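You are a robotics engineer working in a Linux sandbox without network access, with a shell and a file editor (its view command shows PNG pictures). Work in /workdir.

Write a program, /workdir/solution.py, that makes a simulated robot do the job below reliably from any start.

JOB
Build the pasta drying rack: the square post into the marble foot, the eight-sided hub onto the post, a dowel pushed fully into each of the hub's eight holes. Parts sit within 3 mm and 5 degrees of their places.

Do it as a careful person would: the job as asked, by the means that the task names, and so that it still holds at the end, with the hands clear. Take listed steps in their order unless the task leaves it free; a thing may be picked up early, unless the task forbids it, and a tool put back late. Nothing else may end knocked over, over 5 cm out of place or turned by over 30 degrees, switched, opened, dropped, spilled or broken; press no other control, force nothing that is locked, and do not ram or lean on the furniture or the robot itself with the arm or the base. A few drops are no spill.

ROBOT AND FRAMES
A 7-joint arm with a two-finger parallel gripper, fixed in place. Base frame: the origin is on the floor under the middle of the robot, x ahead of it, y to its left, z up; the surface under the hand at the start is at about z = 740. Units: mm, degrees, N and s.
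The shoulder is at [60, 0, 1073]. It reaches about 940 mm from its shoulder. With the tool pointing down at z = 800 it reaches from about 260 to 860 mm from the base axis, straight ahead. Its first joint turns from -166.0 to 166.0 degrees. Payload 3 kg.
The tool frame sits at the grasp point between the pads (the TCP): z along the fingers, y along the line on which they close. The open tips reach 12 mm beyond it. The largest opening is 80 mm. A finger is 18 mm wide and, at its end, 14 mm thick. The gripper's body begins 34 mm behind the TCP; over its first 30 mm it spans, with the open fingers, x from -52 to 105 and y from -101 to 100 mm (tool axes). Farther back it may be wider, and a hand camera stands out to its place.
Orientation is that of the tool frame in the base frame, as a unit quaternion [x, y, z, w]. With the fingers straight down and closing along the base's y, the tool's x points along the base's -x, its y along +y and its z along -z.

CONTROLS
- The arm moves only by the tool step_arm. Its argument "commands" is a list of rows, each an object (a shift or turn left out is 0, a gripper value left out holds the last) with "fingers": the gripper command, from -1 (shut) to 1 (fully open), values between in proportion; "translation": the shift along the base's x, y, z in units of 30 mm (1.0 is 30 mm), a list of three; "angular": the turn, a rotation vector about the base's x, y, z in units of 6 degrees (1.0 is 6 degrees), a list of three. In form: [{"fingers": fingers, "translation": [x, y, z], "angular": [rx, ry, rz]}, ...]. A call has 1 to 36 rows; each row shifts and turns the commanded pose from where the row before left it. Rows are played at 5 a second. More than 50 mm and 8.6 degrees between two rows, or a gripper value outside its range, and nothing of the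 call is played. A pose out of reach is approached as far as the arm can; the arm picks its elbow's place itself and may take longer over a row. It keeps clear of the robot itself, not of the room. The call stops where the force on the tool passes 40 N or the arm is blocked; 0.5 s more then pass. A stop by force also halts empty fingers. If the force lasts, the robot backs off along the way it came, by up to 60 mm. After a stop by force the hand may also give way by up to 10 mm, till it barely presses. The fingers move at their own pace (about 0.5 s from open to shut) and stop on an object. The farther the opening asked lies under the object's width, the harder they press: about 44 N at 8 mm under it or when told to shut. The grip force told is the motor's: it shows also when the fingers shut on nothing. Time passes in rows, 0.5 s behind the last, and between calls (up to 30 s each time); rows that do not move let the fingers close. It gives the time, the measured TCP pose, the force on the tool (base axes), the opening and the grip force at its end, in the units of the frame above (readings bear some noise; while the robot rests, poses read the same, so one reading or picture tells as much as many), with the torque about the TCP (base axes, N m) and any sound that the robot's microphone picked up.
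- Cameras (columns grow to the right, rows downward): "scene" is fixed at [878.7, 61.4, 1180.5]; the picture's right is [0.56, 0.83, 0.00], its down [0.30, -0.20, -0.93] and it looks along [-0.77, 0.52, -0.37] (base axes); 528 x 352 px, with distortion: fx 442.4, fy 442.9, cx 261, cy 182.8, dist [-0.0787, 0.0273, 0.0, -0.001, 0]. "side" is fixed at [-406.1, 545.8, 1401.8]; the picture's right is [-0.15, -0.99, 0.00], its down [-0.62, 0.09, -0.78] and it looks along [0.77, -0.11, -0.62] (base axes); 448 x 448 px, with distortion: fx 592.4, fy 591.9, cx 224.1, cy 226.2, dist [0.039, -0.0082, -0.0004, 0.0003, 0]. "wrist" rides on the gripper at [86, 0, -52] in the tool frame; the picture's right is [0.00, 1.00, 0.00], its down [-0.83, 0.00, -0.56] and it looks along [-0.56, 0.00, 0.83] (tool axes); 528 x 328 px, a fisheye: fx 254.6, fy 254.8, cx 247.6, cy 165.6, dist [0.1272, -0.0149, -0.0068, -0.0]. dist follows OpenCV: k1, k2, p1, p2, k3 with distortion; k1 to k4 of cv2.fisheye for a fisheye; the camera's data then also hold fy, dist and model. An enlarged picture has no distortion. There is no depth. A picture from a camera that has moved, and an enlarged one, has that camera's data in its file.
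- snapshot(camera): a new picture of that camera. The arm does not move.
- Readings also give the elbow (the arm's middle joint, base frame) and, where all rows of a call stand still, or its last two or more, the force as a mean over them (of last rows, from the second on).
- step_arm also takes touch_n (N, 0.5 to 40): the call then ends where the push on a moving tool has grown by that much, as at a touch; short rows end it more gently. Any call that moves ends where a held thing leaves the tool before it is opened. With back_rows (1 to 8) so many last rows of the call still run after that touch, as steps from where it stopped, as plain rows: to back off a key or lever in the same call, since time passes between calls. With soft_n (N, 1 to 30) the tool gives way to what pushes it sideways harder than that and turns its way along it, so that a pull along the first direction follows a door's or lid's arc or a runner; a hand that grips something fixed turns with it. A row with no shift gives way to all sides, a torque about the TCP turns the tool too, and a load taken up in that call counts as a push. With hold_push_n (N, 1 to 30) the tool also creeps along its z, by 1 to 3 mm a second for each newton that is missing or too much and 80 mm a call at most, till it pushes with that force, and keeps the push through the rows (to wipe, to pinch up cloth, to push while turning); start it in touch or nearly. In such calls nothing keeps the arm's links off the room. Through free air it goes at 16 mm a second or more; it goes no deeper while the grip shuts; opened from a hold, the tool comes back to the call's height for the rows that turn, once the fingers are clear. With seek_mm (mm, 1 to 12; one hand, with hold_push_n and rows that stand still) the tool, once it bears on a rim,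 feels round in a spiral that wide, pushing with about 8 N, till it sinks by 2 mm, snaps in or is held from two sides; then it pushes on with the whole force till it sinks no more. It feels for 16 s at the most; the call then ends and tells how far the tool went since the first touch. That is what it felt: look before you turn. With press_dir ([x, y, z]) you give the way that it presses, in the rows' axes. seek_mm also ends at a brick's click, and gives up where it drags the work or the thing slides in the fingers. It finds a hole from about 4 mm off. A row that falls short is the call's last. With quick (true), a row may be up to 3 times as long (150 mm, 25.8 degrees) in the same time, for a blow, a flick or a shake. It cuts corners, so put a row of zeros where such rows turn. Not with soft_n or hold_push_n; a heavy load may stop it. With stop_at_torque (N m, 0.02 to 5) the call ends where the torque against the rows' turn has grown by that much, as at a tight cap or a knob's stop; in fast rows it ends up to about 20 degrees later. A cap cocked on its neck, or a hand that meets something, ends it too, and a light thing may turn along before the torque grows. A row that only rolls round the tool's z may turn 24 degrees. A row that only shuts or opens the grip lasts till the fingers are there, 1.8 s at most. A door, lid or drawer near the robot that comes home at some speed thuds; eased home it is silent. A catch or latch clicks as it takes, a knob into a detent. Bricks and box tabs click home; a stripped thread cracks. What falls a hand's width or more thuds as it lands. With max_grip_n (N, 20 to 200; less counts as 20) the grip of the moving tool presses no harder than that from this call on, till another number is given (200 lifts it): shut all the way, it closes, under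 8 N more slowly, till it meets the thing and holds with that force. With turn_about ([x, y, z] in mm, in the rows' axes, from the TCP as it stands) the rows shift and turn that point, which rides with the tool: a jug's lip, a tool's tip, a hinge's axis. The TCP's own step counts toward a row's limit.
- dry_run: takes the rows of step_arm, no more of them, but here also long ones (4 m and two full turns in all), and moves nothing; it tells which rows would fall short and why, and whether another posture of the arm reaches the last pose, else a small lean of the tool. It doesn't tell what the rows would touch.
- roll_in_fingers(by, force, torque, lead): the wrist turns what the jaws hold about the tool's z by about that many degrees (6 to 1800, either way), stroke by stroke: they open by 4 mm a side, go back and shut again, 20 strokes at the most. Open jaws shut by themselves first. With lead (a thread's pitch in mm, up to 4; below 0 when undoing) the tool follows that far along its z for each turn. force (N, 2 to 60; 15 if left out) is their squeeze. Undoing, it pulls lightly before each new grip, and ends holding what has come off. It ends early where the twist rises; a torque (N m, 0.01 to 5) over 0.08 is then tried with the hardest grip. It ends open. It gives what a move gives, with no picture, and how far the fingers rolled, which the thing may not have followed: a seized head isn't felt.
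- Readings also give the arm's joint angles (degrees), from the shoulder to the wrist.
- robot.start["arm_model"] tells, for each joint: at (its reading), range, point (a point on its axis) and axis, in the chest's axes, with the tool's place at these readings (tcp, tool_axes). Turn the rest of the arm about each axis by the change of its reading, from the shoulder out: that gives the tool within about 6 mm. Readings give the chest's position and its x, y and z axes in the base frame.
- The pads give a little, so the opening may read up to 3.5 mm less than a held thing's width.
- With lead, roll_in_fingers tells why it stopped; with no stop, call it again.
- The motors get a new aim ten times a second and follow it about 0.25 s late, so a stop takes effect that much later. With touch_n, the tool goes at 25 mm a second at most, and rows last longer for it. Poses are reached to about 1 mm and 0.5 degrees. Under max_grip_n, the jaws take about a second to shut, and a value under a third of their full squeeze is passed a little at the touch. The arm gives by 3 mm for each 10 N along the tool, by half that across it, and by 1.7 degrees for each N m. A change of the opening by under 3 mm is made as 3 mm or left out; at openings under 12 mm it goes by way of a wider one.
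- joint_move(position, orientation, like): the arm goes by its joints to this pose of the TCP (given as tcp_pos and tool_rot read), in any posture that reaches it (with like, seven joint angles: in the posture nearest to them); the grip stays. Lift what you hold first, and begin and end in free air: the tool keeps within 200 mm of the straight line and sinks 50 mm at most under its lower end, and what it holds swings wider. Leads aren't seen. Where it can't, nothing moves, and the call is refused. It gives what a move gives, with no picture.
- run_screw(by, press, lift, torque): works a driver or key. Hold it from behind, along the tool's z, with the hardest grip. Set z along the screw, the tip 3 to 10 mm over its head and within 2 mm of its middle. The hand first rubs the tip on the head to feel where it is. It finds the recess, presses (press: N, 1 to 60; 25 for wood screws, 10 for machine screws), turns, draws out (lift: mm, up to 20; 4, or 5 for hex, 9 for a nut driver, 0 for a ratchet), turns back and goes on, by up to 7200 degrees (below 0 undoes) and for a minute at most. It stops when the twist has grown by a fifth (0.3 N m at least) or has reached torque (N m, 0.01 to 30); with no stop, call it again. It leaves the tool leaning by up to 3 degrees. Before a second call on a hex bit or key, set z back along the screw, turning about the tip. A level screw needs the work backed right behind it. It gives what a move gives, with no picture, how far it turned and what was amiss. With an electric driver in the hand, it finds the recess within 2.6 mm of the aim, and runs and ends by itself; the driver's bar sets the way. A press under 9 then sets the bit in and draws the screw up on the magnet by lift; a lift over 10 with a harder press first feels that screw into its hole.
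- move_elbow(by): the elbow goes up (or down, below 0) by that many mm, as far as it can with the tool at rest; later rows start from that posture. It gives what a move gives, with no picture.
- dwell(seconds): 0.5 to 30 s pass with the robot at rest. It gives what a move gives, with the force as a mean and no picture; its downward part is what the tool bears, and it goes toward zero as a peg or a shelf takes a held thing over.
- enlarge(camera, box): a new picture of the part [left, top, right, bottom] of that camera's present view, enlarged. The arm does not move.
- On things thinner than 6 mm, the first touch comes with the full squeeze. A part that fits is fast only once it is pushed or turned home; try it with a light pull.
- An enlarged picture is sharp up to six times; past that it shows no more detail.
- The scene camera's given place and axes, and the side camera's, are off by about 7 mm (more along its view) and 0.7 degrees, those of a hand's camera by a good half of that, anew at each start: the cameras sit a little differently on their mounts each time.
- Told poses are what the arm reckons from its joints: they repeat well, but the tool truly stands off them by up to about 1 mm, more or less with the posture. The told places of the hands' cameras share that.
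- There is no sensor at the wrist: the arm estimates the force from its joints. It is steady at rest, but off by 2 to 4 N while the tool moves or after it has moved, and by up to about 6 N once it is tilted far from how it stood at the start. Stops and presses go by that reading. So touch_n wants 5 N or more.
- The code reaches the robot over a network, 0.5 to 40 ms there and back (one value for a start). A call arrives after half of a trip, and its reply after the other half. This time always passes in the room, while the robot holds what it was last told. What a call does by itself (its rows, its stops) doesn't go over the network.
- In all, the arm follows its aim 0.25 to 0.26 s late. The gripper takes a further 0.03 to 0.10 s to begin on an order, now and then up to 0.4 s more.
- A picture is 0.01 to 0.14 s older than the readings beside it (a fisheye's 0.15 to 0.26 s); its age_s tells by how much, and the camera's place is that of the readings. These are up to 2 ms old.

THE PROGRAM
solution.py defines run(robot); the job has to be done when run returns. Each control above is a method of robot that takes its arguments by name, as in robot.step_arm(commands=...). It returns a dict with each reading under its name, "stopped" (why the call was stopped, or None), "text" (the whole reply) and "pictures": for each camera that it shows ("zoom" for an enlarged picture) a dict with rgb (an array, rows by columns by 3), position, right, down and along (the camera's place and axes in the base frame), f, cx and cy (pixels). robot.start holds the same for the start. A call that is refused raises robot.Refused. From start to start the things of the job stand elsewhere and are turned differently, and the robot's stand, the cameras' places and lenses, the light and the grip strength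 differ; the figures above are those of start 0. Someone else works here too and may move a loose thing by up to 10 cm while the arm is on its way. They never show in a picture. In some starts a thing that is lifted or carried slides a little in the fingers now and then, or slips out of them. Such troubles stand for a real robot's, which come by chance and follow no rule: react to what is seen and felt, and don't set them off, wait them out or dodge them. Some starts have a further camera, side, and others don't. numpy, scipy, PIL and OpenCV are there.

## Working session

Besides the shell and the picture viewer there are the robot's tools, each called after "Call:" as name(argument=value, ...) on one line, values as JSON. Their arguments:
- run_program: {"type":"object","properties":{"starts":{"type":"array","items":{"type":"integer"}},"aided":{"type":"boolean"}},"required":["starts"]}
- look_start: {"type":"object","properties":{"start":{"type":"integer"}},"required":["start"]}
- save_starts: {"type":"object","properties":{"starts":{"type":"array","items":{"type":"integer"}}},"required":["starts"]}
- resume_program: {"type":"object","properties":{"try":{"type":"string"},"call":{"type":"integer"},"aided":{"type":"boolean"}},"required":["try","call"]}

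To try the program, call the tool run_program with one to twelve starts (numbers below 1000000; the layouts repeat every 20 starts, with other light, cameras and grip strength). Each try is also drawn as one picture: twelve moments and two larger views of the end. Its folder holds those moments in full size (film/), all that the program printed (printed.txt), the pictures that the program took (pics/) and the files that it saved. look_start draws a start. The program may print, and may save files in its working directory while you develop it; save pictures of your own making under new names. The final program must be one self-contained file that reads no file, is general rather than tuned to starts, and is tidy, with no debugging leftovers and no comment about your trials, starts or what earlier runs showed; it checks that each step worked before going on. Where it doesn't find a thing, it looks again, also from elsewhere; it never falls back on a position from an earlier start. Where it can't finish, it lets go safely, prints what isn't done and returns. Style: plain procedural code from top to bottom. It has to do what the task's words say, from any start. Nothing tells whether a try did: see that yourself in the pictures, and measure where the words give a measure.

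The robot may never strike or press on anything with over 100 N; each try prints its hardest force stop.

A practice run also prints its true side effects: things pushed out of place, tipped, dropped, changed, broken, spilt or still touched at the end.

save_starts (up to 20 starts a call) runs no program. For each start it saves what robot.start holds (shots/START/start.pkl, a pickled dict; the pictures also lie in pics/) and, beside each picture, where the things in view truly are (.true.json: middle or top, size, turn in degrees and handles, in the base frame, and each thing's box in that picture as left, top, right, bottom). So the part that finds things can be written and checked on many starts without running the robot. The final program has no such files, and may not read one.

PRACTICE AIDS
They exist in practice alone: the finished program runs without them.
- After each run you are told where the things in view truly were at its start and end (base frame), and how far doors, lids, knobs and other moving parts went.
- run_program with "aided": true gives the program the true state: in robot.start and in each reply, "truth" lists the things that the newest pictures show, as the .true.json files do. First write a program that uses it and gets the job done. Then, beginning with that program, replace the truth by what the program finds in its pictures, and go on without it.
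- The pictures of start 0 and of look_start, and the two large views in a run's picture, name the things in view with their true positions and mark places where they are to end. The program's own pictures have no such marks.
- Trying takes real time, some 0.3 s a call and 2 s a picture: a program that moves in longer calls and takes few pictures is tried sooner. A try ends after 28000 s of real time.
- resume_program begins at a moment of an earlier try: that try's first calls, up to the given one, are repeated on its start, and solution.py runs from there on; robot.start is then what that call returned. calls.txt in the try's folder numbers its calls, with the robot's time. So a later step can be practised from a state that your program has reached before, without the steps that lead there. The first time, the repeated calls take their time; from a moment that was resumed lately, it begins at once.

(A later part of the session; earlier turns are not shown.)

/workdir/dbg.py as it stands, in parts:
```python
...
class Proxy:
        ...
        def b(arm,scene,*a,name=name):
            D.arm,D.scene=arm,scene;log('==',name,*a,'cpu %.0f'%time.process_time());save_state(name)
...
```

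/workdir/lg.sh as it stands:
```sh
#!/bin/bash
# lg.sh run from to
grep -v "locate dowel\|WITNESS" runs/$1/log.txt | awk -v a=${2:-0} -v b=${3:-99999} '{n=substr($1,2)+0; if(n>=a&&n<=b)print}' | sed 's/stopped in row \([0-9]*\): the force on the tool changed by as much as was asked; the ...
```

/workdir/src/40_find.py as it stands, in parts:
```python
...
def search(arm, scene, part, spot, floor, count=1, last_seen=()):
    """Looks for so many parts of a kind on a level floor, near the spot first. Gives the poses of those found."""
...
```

```bash
cd /workdir; cat src/70_dowels.py src/80_run.py
```

```text
# ---------------------------------------------------------------- the dowels

# The ways to hold a dowel, the best first, as its pitch in the hand and the length from its tip to the pads.
# Those round 180 degrees turn the hand about; the last ones lean the wrist over the hub and so reach the far holes.
DOWEL_HOLDS = ((-8, 54), (0, 54), (188, 54), (8, 54), (180, 54), (14, 70), (173, 54), (20, 77), (26, 85))

# Holds farther back, for a dowel that has room for the fingers only there, and how far a dowel is pushed to make room.
LONG_HOLDS = [(pitch, length) for length in (80, 106, 130, 150) for pitch in (180, 166)]
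NUDGE = 28.0

# A dowel that has come this deep is past the rim of its hole. It may jam there, so it is never pulled out again.
ENTERED = 12.0


def dowel_in_hand(pitch, length, depth=6.0):
    return bar_in_hand(pitch, DOWEL_LENGTH / 2 - length, depth)


def plan_insertion(arm, scene, hole, held, margin=2.0):
    """The best way to fill the hole from this hold, if its merit is finite.

    It tells the hand's roll about the dowel, the pose from which to look at the hub first, and the posture for that.
    """
    best = SimpleNamespace(merit=-np.inf)
    for roll, side in product((0, 12, -12, 24, -24), (58, -58)):
        near, home = (in_hole(scene.hub, hole, depth, roll) for depth in (-12, HOLE_DEPTH + 5))
        across, up = near[:3, :3] @ [75, side, 0], near[:3, 0] * 45
        near, home = near @ inverse(held), home @ inverse(held)
        look = pose(place(scene.hub, Z * HOLE_HEIGHT) + across, near[:3, :3])
        if (best.merit < 20 - 0.3 * abs(roll) and across[2] > 55
                and hand_clearance(home, DOWEL.opening, None, obstacles(scene), scene.table) > margin):
            joints, merit = best_posture(arm, scene, [look, shifted(near, up), near, home], DOWEL.opening)
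            if merit - 0.3 * abs(roll) > best.merit:
                best = SimpleNamespace(roll=roll, look=look, joints=joints, merit=merit - 0.3 * abs(roll))
    return best


def open_holes(scene):
    """The empty holes. Those that face the loose dowels come last, since their dowels will be in the hand's way."""
    return sorted((hole for hole in range(8) if hole not in scene.filled),
                  key=lambda hole: -min([apart(in_hole(scene.hub, hole), T) for T in scene.loose] + [np.inf]))


def worth_trying(scene, plan, leeway):
    """Whether a grip is untried, and not much farther than the dowel from the foot, where the room is free."""
    return (all(apart(plan.grip, T) > 10 for T in scene.tried)
            and apart(plan.grip, scene.foot) - apart(plan.bar, scene.foot) < leeway)


def plan_dowel_grip(arm, scene, dowel, hold, leeway):
    """The best grip that gives this hold on the dowel, or None."""
    beads, plans = obstacles(scene, dowel), []
    for sign, lean, depth in product((1, -1), (12, 8, 4, 0, -8), (6, 8, 10)):
        plan = bar_grip(arm, dowel, sign, lean, dowel_in_hand(*hold, depth))
        gap = hand_clearance(plan.grip, DOWEL.opening, None, beads, scene.table)
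        if gap > 0.5 and worth_trying(scene, plan, leeway):
            plans.append((3 * min(gap, 3) + 0.3 * lean - depth - 0.1 * apart(plan.grip, scene.foot), plan))
    for _, plan in sorted(plans, key=lambda item: -item[0]):
        if can_follow(arm, scene, DOWEL, plan):
            return plan
    return None


def plan_dowel(arm, scene, dowels, leeway):
    """The grip for the first of these dowels that can be taken, with the hole that it is meant for, or None."""
    for holds in (DOWEL_HOLDS, LONG_HOLDS):
        grips = {}
        for hole in open_holes(scene):
            merits = {hold: min(plan_insertion(arm, scene, hole, dowel_in_hand(*hold)).merit, 14) - rank
                      for rank, hold in enumerate(holds) if grips.get(hold, True)}
            for hold in sorted((hold for hold in merits if merits[hold] > -np.inf), key=lambda hold: -merits[hold]):
                grips[hold] = next(filter(None, (plan_dowel_grip(arm, scene, T, hold, leeway) for T in dowels)), None)
                if grips[hold]:
                    grips[hold].hole = hole
                    return grips[hold]
    return None


def plan_nudge(arm, scene, dowels, leeway):
    """The way to push one of these dowels lengthwise with shut fingers, to free its neighbour's end, or None."""
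    for lean, pitch, run_up, dowel, sign, side in product((0, 8, -8), (0, -14), (4, 12), dowels, (1, -1), (8, -8)):
        plan = bar_grip(arm, dowel, sign, lean, shifted(dowel_in_hand(pitch, -9 - run_up, 14), Y * side))
        plan.hole, plan.run_up, plan.along = None, run_up, sign * dowel[:3, 2]
        pushed = shifted(plan.grip, plan.along * (run_up + NUDGE))
        gap = hand_clearance(pushed, 0, None, obstacles(scene, dowel), scene.table)
        if gap > 2 and worth_trying(scene, plan, leeway) and can_follow(arm, scene, DOWEL, plan):
            return plan
    return None


def nudge(arm, plan, start):
    """Pushes a dowel lengthwise from the start pose. Gives the shift that the dowel has made."""
    move(arm, backed(start, HOVER), 12)
    set_fingers(arm, 0)
    steer(arm, [backed(start, HOVER - 3), backed(start, HOVER - 6)])
    if not glide(arm, arm.aim @ pose(Z * (HOVER - 6)), 4, touch_n=8):
        glide(arm, shifted(arm.aim, plan.along * (plan.run_up + NUDGE)), 3, touch_n=8)
    pushed = max(difference(start, arm.tcp)[0] @ plan.along - plan.run_up, 0)
    move(arm, shifted(backed(arm.aim, HOVER), -3 * plan.along), 10)
    return plan.along * pushed


def plan_next_dowel(arm, scene):
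    """Plans for the dowels that have left their places first, and for those that they crowd, then for the others.

    The farthest goes first, and none that lies under another.
    """
    def gap(T, others):
        return distance_to_segment(beads_of((DOWEL, S) for S in others)[:, :2], *ends(T, DOWEL_LENGTH)[:, :2]).min()

    dowels = sorted(scene.loose, key=lambda T: -distance_out(arm, T))
    strays = [T for T in dowels if all(ends_apart(T, first) > 8 for first in scene.first_places)]
    crowd = strays + [T for T in dowels if 9 < gap(T, strays) < 28]
    for group, leeway in product((crowd, [T for T in dowels if gap(T, strays) >= 28]), (30, DOWEL_LENGTH)):
        jammed = [T for T in group if gap(T, [S for S in dowels if S is not T]) < 28]
        plan = group and (plan_dowel(arm, scene, group, leeway) or plan_nudge(arm, scene, jammed, leeway))
        if plan:
            return plan
    raise Trouble("no dowel can be gripped so as to reach an empty hole")


def pick_dowel(arm, scene):
    """Picks up a dowel. Gives the hole that it is meant for."""
    for _ in range(8):
        plan = plan_next_dowel(arm, scene)
        dowel = close_in(arm, scene, DOWEL, plan)
        others = [T for T in scene.loose if T is not plan.bar]
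        scene.loose = others + [dowel]
        grip = dowel @ inverse(plan.bar) @ plan.grip
        if ends_apart(dowel, plan.bar) > 5:
            continue
        scene.tried.append(grip)
        if plan.hole is None:
            scene.loose[-1] = shifted(dowel, nudge(arm, plan, grip))
            continue
        grasp(arm, DOWEL, grip, plan.held)
        scene.loose, scene.tried = others, []
        move(arm, shifted(arm.aim, Z * 40), 8)
        rise(arm, scene)
        return plan.hole
    raise Trouble("the dowels don't lie as they seem to")


def look_at_held_dowel(arm):
    """Measures the held dowel. Seen from behind, its tip's distance is unsure, so a slide counts only in part."""
    before = arm.load.held
    look_at_held_bar(arm)
    held = arm.load.held
    ray = unit(ends(held, DOWEL_LENGTH)[0] - (arm.mount @ arm.mount_error)[:3, 3])
    slide = (inverse(held) - inverse(before))[2, 3]
    if ray @ held[:3, 2] < -0.8:
        arm.load.held = shifted(held, (slide - np.clip(slide / 4, -1.5, 1.5)) * ray / (ray @ held[:3, 2]))


def push_in(arm, scene, hole, limit):
    """Pushes the held dowel along the hole bit by bit, till the rack pushes back. Tells whether it is in.

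    The rack tips at little more than the limit (N), so the force is read at rest after each bit.
    """
    def depth():
        return depth_in(scene.hub, hole, arm.tcp @ arm.load.held)

    out = in_hole(scene.hub, hole)[:3, 2]
    forces = [arm.force @ out]
    while len(forces) < 16 and depth() < HOLE_DEPTH + 8:
        stopped = glide(arm, shifted(arm.aim, -out * 3.0), 1.5)
        forces.append(arm.force @ out)
        free = np.median(forces[:-2] or forces[:1])
        resisted = forces[-1] - free > 1.5 * limit or min(forces[-2:]) - free > limit
        if stopped or (resisted and not ENTERED < depth() < HOLE_DEPTH + 2.5):
            break
    return depth() > ENTERED


def release_dowel(arm, scene, hole):
    up = (arm.tcp @ arm.load.held)[:3, 0]
    move(arm, shifted(arm.aim, in_hole(scene.hub, hole)[:3, 2]), 1)
    scene.filled[hole] = in_hole(np.eye(4), hole)
    set_fingers(arm, DOWEL.opening + 4)
    move(arm, shifted(arm.aim, up * 60), 12)


def insert_dowel(arm, scene, first_choice):
    """Pushes the held dowel into a hole. If it meets the rim, it aims a little higher, lower or aside."""
    for hole in sorted(open_holes(scene), key=lambda hole: hole != first_choice):
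        plan = plan_insertion(arm, scene, hole, arm.load.held, -2.0)
        if plan.merit > -np.inf:
            break
    else:
        raise Trouble("no hole can be reached in this grip")

    def hand_at(gap, offset):
        return in_hole(scene.hub, hole, -gap, plan.roll) @ pose(offset) @ inverse(arm.load.held)

    for offset in (X, 3 * X, 1.5 * (X + Y), 1.5 * (X - Y), -X):
        travel(arm, scene, plan.look, plan.joints)
        scene.hub = measure(arm, HUB, scene.hub, spokes(scene))
        move(arm, hand_at(12, 55 * X), 20)
        move(arm, hand_at(12, offset), 5, touch_n=8)
        look_at_held_dowel(arm)
        move(arm, hand_at(9, offset), 3)
        steer(arm, [hand_at(gap, offset) for gap in (6.5, 4, 2)], 1.25)
        if push_in(arm, scene, hole, 3.0):
            return release_dowel(arm, scene, hole)
        move(arm, hand_at(12, offset), 3)
        move(arm, hand_at(12, 55 * X), 15)
    raise Trouble("the dowel doesn't go into its hole")


def push_home(arm, scene, hole):
    """Takes hold of a dowel that isn't fully in its hole, lines it up and pushes it again."""
    dowel = scene.hub @ scene.filled[hole]
    lined_up = in_hole(scene.hub, hole, depth_in(scene.hub, hole, dowel))
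    set_fingers(arm, DOWEL.opening + 4)
    for hold in DOWEL_HOLDS:
        held = dowel_in_hand(*hold, 2.0)
        grip = dowel @ inverse(held)
        path = [shifted(grip, Z * 65), grip, in_hole(scene.hub, hole, HOLE_DEPTH + 5) @ inverse(held)]
        joints, merit = best_posture(arm, scene, path, arm.opening, but=dowel)
        if merit > 0:
            travel(arm, scene, path[0], joints)
            grasp(arm, DOWEL, grip, held)
            glide(arm, turned(arm.aim, unit(np.cross(dowel[:3, 2], lined_up[:3, 2]))
                              * angle_between(dowel[:3, 2], lined_up[:3, 2]), mouth_of(scene.hub, hole)), 2)
            push_in(arm, scene, hole, 3.5)
            return release_dowel(arm, scene, hole)


def fit_spoke(views, hub, hole):
    """Like fit_bar, for a dowel in this hole. The less of it is in, the more it droops; in doubt it droops little."""
    mouth, home, fits = mouth_of(hub, hole), in_hole(hub, hole), []
    for droop in (2.5, 5, 8, 11):
        drooping = turned(home, -home[:3, 1] * droop, mouth)
        swings = [turned(drooping, Z * angle, mouth) for angle in np.arange(-3, 3.1, 0.5)]
        T = best_shift(views[0], spoke_edges, swings, np.zeros((1, 3)), 1.0)
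        fits.append(fit_bar(views, SPOKE, T, (1, 1, 3), (1, 1, 0.01), (-2, 20), place(inverse(T), mouth)))
        if fits[-1][1] > 0.8:
            break
    return max(fits, key=lambda result: result[1] + 0.6 * result[0][2, 2])


def inspect_rack(arm, scene):
    """Looks down on the rack from two places, and notes which holes have a dowel and how it sits."""
    looks = []
    for _ in lookouts(arm, scene, scene.hub[:3, 3], scene.hub[2, 3]):
        hub = locate(screened(view_of(arm, HUB, scene.hub, 20), beads_of(spokes(scene))), HUB, scene.hub, 12)
        if hub is not None:
            scene.hub = hub
            looks.append([screened(view_of(arm, DOWEL, in_hole(hub, k), 25), beads_at(HUB, hub)) for k in range(8)])
        if len(looks) == 2:
            break
    else:
        raise Trouble("the rack can't be seen from above")
    for hole, views in enumerate(zip(*looks)):
        views = [view for view in views
                 if view is not None and len(expected_edges(view, spoke_edges, in_hole(scene.hub, hole))[0]) > 50]
        if views:
            T, quality, end_seen = fit_spoke(views, scene.hub, hole)
            if quality < 0.4:
                scene.filled.pop(hole, None)
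            elif quality > 0.62 and end_seen:
                scene.filled[hole] = inverse(scene.hub) @ T


def gauge_spokes(arm, scene):
    """Measures closely how far each dowel stands out, by looking straight down on the hub and on the dowel's end."""
    def look_down(spot):
        nearer = (blend(pose(spot), pose(knob), share)[:3, 3] for share in (0, 0.25, 0.5))
        return visit(arm, scene, [looking_at(arm, point, R, 220) for point in nearer])

    R = hanging(azimuth(-toward_robot(arm, scene.hub)) - 30, -34)
    knob, dowels = place(scene.hub, Z * HUB_TOP), {hole: scene.hub @ T for hole, T in scene.filled.items()}
    if not look_down(knob):
        raise Trouble("there is no room to look at the hub")
    scene.hub = measure(arm, HUB, scene.hub)
    for hole, T in sorted(dowels.items()):
        end = ends(T, DOWEL_LENGTH)[1:]
        view = close_view(arm, end, 40) if look_down(end[0]) else None
        if view is not None:
            slid, quality, end_seen = fit_bar([view], SPOKE, T, (1, 2, 3), 0.01, (-12, 12))
            T = slid if end_seen and quality > 0.6 else T
        scene.filled[hole] = inverse(scene.hub) @ T


def short_holes(scene, tolerance):
    """The holes whose dowels lack more than the tolerance (mm) of being fully in."""
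    return [hole for hole, T in scene.filled.items() if depth_in(np.eye(4), hole, T) < HOLE_DEPTH - tolerance]


# ---------------------------------------------------------------- the job

def first_guess(robot):
    """Where the work is likely to be: where the room's camera looks."""
    camera = robot.start["pictures"]["scene"]
    eye, along = np.array(camera["position"]), np.array(camera["along"])
    return eye + along * np.clip((TABLE + 120 - eye[2]) / min(along[2], -0.1), 300, 1500)


def survey(arm, scene):
    """Finds where the parts are and how far the rack is built."""
    spot = first_guess(arm.robot) if scene.foot is None else scene.foot[:3, 3]
    holds = arm.load.part if arm.load else None
    if scene.hub_on:
        found = search(arm, scene, HUB, spot, scene.table + HUB_ON_POST, 1, [scene.hub])
        if found:
            was = azimuth(scene.hub[:3, 0])
            scene.hub = upright(found[0][:3, 3], was + wrap(azimuth(found[0][:3, 0]) - was, 45))
            scene.foot = upright(np.r_[scene.hub[:2, 3], scene.table], azimuth(scene.hub[:3, 0]))
            inspect_rack(arm, scene)
        else:
            scene.hub, scene.hub_on, scene.filled = find(arm, scene, HUB, spot), False, {}
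    if scene.post_stands and not scene.hub_on:
        found = search(arm, scene, STAND, spot, scene.table, 1, [scene.foot])
        if found:
            scene.foot = found[0]
        else:
            scene.post, scene.post_stands = find(arm, scene, POST, spot), False
    if scene.post_stands:
        scene.post = in_socket(scene.foot)
    elif arm.calibrated and not holds:
        # A fallen post may hide the foot, which is measured again anyway before it gets the post.
        scene.foot = (search(arm, scene, FOOT, spot, scene.table, 1, [scene.foot]) + [scene.foot])[0]
    else:
        scene.foot = find(arm, scene, FOOT, spot, scene.foot)
        if not arm.calibrated:
            calibrate(arm, scene)
            scene.first_foot = scene.foot
    spot = scene.foot[:3, 3]
    if not scene.post_stands and holds is not POST:
        scene.post = find(arm, scene, POST, spot, scene.post)
    if not scene.hub_on and holds is not HUB:
        scene.hub = find(arm, scene, HUB, spot, scene.hub)
        scene.first_hub = scene.hub if scene.first_hub is None else scene.first_hub
    if len(scene.filled) < 8 and not holds:
        scene.loose = search(arm, scene, DOWEL, spot, scene.table, 8 - len(scene.filled), scene.loose)
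        scene.first_places = scene.first_places or list(scene.loose)


def build(arm, scene):
    """Goes on with the job from where it stands."""
    if not scene.post_stands:
        if not arm.load:
            pick_post(arm, scene)
        stand_post(arm, scene)
    if not scene.hub_on:
        if not arm.load:
            if angle_between(scene.hub[:3, 2], Z) > 30:
                right_hub(arm, scene)
            pick_hub(arm, scene)
        mount_hub(arm, scene)
    while len(scene.filled) < 8:
        if not arm.load and not scene.loose:
            raise Trouble("a dowel is missing")
        insert_dowel(arm, scene, None if arm.load else pick_dowel(arm, scene))
    for pushes_left in (2, 1, 0):
        inspect_rack(arm, scene)
        if len(scene.filled) < 8:
            raise Trouble("a dowel is out of its hole")
        gauge_spokes(arm, scene)
        if not short_holes(scene, 1.5) or not pushes_left:
            return
        for hole in short_holes(scene, 1.5):
            push_home(arm, scene, hole)


def let_go(arm, scene):
    """Lays down what the hand holds and takes the hand clear."""
    try:
        if arm.load:
            put_back(arm, scene)
        rise(arm, scene)
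    except Trouble as trouble:
        print(f"Couldn't get clear: {trouble}.")


def run(robot):
    arm = connect(robot)
    scene = SimpleNamespace(table=TABLE, foot=None, post=None, hub=None, loose=[], filled={}, tried=[],
                            first_foot=None, first_hub=None, first_places=[], post_stands=False, hub_on=False)
    setbacks = [0] * 11
    while max(setbacks) < 6:
        try:
            survey(arm, scene)
            build(arm, scene)
            break
        except Trouble as trouble:
            print(f"Trouble: {trouble}.")
        setbacks[scene.post_stands + scene.hub_on + len(scene.filled)] += 1
        if arm.load:
            arm.load.failures += 1
            if arm.load.failures > 2:
                let_go(arm, scene)
    let_go(arm, scene)

    short = short_holes(scene, 3.0)
    undone = [text for text, left in (
        ("the post isn't in the foot", not scene.post_stands), ("the hub isn't on the post", not scene.hub_on),
        (f"no dowel in {8 - len(scene.filled)} of the holes", len(scene.filled) < 8),
        (f"{len(short)} of the dowels may not be fully in", short),
        ("what is built couldn't be checked at the end", max(setbacks) == 6)) if left]
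    print("Not done: " + "; ".join(undone) + "." if undone else "The rack is built.")
```

```bash
cd /workdir; awk 'length>120' src/*.py; cat src/[1-8]*.py > tmp/final.py; python3 -m py_compile tmp/final.py && echo compiled; python3 -m pyflakes tmp/final.py 2>&1 | head; python3 - <<'E'
import ast,re,collections
src=open('tmp/final.py').read()
tree=ast.parse(src)
names=[n.name for n in tree.body if isinstance(n,(ast.FunctionDef,ast.ClassDef))]
for n in tree.body:
    if isinstance(n,ast.Assign):
        for t in n.targets:
            for m in ast.walk(t):
                if isinstance(m,ast.Name): names.append(m.id)
cnt=collections.Counter(re.findall(r'\w+',src))
print('unused top-level:',[n for n in names if cnt[n]<2])
print('dups:',[n for n,c in collections.Counter(names).items() if c>1])
for f in ast.walk(tree):
    if isinstance(f,ast.FunctionDef):
        used={m.id for m in ast.walk(f) if isinstance(m,ast.Name) and isinstance(m.ctx,ast.Load)}
        args=[a.arg for a in f.args.args]
        stores={m.id for m in ast.walk(f) if isinstance(m,ast.Name) and isinstance(m.ctx,ast.Store)}
        un=[a for a in list(args)+list(stores) if a not in used and a!='_']
        if un: print(f.name,un)
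print([l for l in src.splitlines() if re.search(r'\b(trial|run \d|start \d|debug|TODO|open\(|truth)',l)])
E
sed -n 1,19p src/30_vision.py; tail -28 src/20_arm.py
```

```text
compiled
python3.13: No module named pyflakes
unused top-level: []
dups: []
[]

# ---------------------------------------------------------------- pictures

def make_view(picture):
    """A picture with its camera's data."""
    told = pose(picture["position"], np.column_stack([picture["right"], picture["down"], picture["along"]]))
    rgb = picture["rgb"].astype(np.float32)
    return SimpleNamespace(
        told=told, camera=told, rgb=rgb, smooth=cv2.GaussianBlur(rgb, (0, 0), 0.9),
        focal=np.array([picture["f"], picture.get("fy", picture["f"])]),
        centre=np.array([picture["cx"], picture["cy"]]), size=np.array(rgb.shape[1::-1]),
        model=picture.get("model"), dist=picture.get("dist"), tcp=told, boxes=[], beads=np.zeros((0, 4)))


def screened(view, beads):
    """The view, with these beads known to stand in the way."""
    if view is not None:
        view.beads = np.vstack([view.beads, beads])
    return view


def close_view(arm, points, border):
    """An enlarged picture of these points with a border (mm) round them, or None if they are out of view."""
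    lens = from_hand(arm, arm.lens, arm.tcp)
    pixels = project(lens, points)
    pad = border * lens.focal[0] / np.linalg.norm(points - lens.camera[:3, 3], axis=1)[:, None]
    wide = np.linalg.norm((pixels - lens.centre) / lens.focal, axis=1) < 0.95
    if not (wide & in_picture(lens, pixels, 0)).any():
        return None
    low, high = (pixels - pad)[wide].min(0), (pixels + pad)[wide].max(0)
    middle, half = (low + high) / 2, np.maximum((high - low) / 2, 20)
    box = np.r_[np.maximum(middle - half, 0), np.minimum(middle + half, lens.size)]
    picture = arm.robot.enlarge(camera="wrist", box=[int(round(b)) for b in box])["pictures"]["zoom"]
    return hand_view(arm, picture)


def looking_at(arm, spot, R, distance, raised=0.0):
    """The pose with rotation R at which the camera has the spot before it, so many degrees above its axis."""
    ray = R @ arm.mount[:3, :3] @ turn(X * raised) @ Z
    return pose(spot - ray * distance - R @ arm.mount[:3, 3], R)


def hanging(camera_side, tilt=0.0, roll=0.0):
    """The hand pointing down with its camera on the given side; tilt turns the fingers away from the camera."""
    return axes(-Z, heading(camera_side)) @ turn(-Y * tilt) @ turn(X * roll)
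```

```bash
cd /workdir; ls runs/039_start103; cat runs/039_start103/printed.txt | tail -30 | cut -c1-250; W=200 ./lg.sh 039_start103 70 110 | head -50
```

```text
calls.txt
d001_foot.jpg
d002_foot.jpg
d003_foot.jpg
d004_foot.jpg
d005_foot.jpg
d006_foot.jpg
d007_foot.jpg
d008_foot.jpg
d009_foot.jpg
d010_post.jpg
d011_hub.jpg
d012_dowe.jpg
d013_dowe.jpg
d014_dowe.jpg
d015_dowe.jpg
d016_dowe.jpg
d017_dowe.jpg
d018_dowe.jpg
d019_dowe.jpg
d020_dowe.jpg
d021_dowe.jpg
d022_dowe.jpg
d023_dowe.jpg
d024_close.jpg
d025_close.jpg
d026_held.jpg
d027_held.jpg
d028_foot.jpg
d029_held.jpg
d030_held.jpg
d031_foot.jpg
d032_hub.jpg
d033_trouble.jpg
d034_foot.jpg
d035_foot.jpg
d036_hub.jpg
d037_dowe.jpg
d038_dowe.jpg
d039_dowe.jpg
d040_dowe.jpg
d041_dowe.jpg
d042_dowe.jpg
d043_dowe.jpg
d044_dowe.jpg
d045_dowe.jpg
d046_dowe.jpg
d047_dowe.jpg
d048_dowe.jpg
d049_hub.jpg
d050_held.jpg
d051_collar.jpg
d052_top.jpg
d053_top.jpg
d054_held.jpg
d055_hub.jpg
d056_close.jpg
d057_close.jpg
d058_hub.jpg
d059_held.jpg
d060_held.jpg
d061_close.jpg
d062_close.jpg
d063_hub.jpg
d064_held.jpg
d065_held.jpg
d066_close.jpg
d067_close.jpg
d068_hub.jpg
d069_held.jpg
d070_held.jpg
d071_close.jpg
d072_close.jpg
d073_hub.jpg
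d074_held.jpg
d075_held.jpg
d076_close.jpg
d077_close.jpg
d078_hub.jpg
d079_held.jpg
d080_held.jpg
d081_close.jpg
d082_close.jpg
d083_hub.jpg
d084_held.jpg
d085_held.jpg
d086_close.jpg
d087_close.jpg
d088_trouble.jpg
d089_trouble.jpg
d090_hub.jpg
d091_hub.jpg
d092_hub.jpg
d093_spoke.jpg
d094_spoke.jpg
d095_spoke.jpg
d096_spoke.jpg
d097_spoke.jpg
d098_spoke.jpg
d099_spoke.jpg
d100_spoke.jpg
d101_spoke.jpg
d102_spoke.jpg
d103_spoke.jpg
d104_spoke.jpg
d105_spoke.jpg
d106_spoke.jpg
d107_spoke.jpg
d108_spoke.jpg
d109_dowe.jpg
d110_dowe.jpg
d111_close.jpg
d112_close.jpg
d113_hub.jpg
d114_held.jpg
d115_held.jpg
d116_close.jpg
d117_close.jpg
d118_hub.jpg
d119_held.jpg
d120_held.jpg
d121_hub.jpg
d122_hub.jpg
d123_spoke.jpg
d124_spoke.jpg
d125_spoke.jpg
d126_spoke.jpg
d127_spoke.jpg
d128_spoke.jpg
d129_spoke.jpg
d130_spoke.jpg
d131_spoke.jpg
d132_spoke.jpg
d133_spoke.jpg
d134_spoke.jpg
d135_spoke.jpg
d136_spoke.jpg
d137_spoke.jpg
d138_spoke.jpg
d139_hub.jpg
d140_end.jpg
d141_end.jpg
d142_end.jpg
d143_end.jpg
d144_end.jpg
d145_end.jpg
d146_end.jpg
d147_end.jpg
film
film.png
log.txt
pics
printed.txt
solution.py
state_0000_survey.pkl
state_0042_pick_post.pkl
state_0060_stand_post.pkl
state_0082_pick_hub.pkl
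state_0089_survey.pkl
state_0114_pick_hub.pkl
state_0127_mount_hub.pkl
state_0150_pick_dowel.pkl
state_0166_insert_dowel.pkl
state_0192_pick_dowel.pkl
state_0208_insert_dowel.pkl
state_0234_pick_dowel.pkl
state_0250_insert_dowel.pkl
state_0276_pick_dowel.pkl
state_0292_insert_dowel.pkl
state_0316_pick_dowel.pkl
state_0332_insert_dowel.pkl
state_0357_pick_dowel.pkl
state_0373_insert_dowel.pkl
state_0396_pick_dowel.pkl
state_0410_survey.pkl
state_0416_inspect_rack.pkl
state_0441_pick_dowel.pkl
state_0457_insert_dowel.pkl
state_0482_pick_dowel.pkl
state_0498_insert_dowel.pkl
state_0522_inspect_rack.pkl
state_0544_gauge_spokes.pkl
state_0564_let_go.pkl
Trouble: the hub isn't where it was.
Trouble: the dowel slipped out of the fingers.
The rack is built.
[71 97s]   in hand post tip [-151.58   -0.28   15.19] change [-2.88 -0.27  5.39] turn [-0.14  1.81  0.08] op 23.6 q 0.87 d029 d030 roll -6 [260.4 629.  936.1] z[0.031, 0.018, -0.999] x-144.0 
[76 108s]    STOPPED step_arm {'touch_n': 12} row 24 touch F [1.0, 8.4, 4.8] tcp [251.5, 621.4, 899.9]
[77 112s]   pressed 16.8 20 [260.2 628.6 867.8] z[0.004, -0.001, -1.0] x-143.7 [ 0.37  6.64 15.29]
[79 115s]   seat True left 2.8 F [1.69 9.29 3.94]
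[82 118s]   locate foot with the post [259.8 627.2 739. ] z[-0.002, 0.001, 1.0] x36.3 moved [ 0.4 -0.3 -0. ] q 0.77 d031 
[82 118s] == pick_hub cpu 10
[86 127s]    jump [ 206.  432. 1140.] like [ 71. -28.   0. 142.  -0.  48.   0.] got [ 70. -28.   1. 142.   1.  48.  -0.]
[89 131s]   locate hub None  q 0.21 d032 
[89 131s] !! TROUBLE the hub isn't where it was ['build', 'pick_hub', 'measure'] q 0.21 d033
[89 131s] == survey cpu 10
[92 140s]    jump [ 218.  495. 1156.] like [  72.  -20.    0.  135.    0.   39. -180.] got [  73.  -20.   -0.  136.    0.   39. -180.]
[95 141s]   locate foot with the post None  q 0.30 d034 
[98 144s]   locate foot with the post [259.8 625.9 739.1] z[0.0, 0.001, 1.0] x36.7 moved [ 0.5 -1.6  1.2] q 0.81 d035 
[101 147s]   locate hub [212.7 485.9 740.1] z[-0.003, 0.001, 1.0] x4.1 moved [ 0.6 -1.5  2. ] q 0.97 d036 
```

```bash
cd /workdir; cp -r src old/src_final; cat src/[1-8]*.py > solution.py; python3 -m py_compile solution.py && md5sum solution.py; wc -l solution.py; ls drops.txt resume.txt 2>&1
```

```text
5dd883aae26a1543e67594242e504ebc  solution.py
2022 solution.py
ls: cannot access 'drops.txt': No such file or directory
ls: cannot access 'resume.txt': No such file or directory
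```

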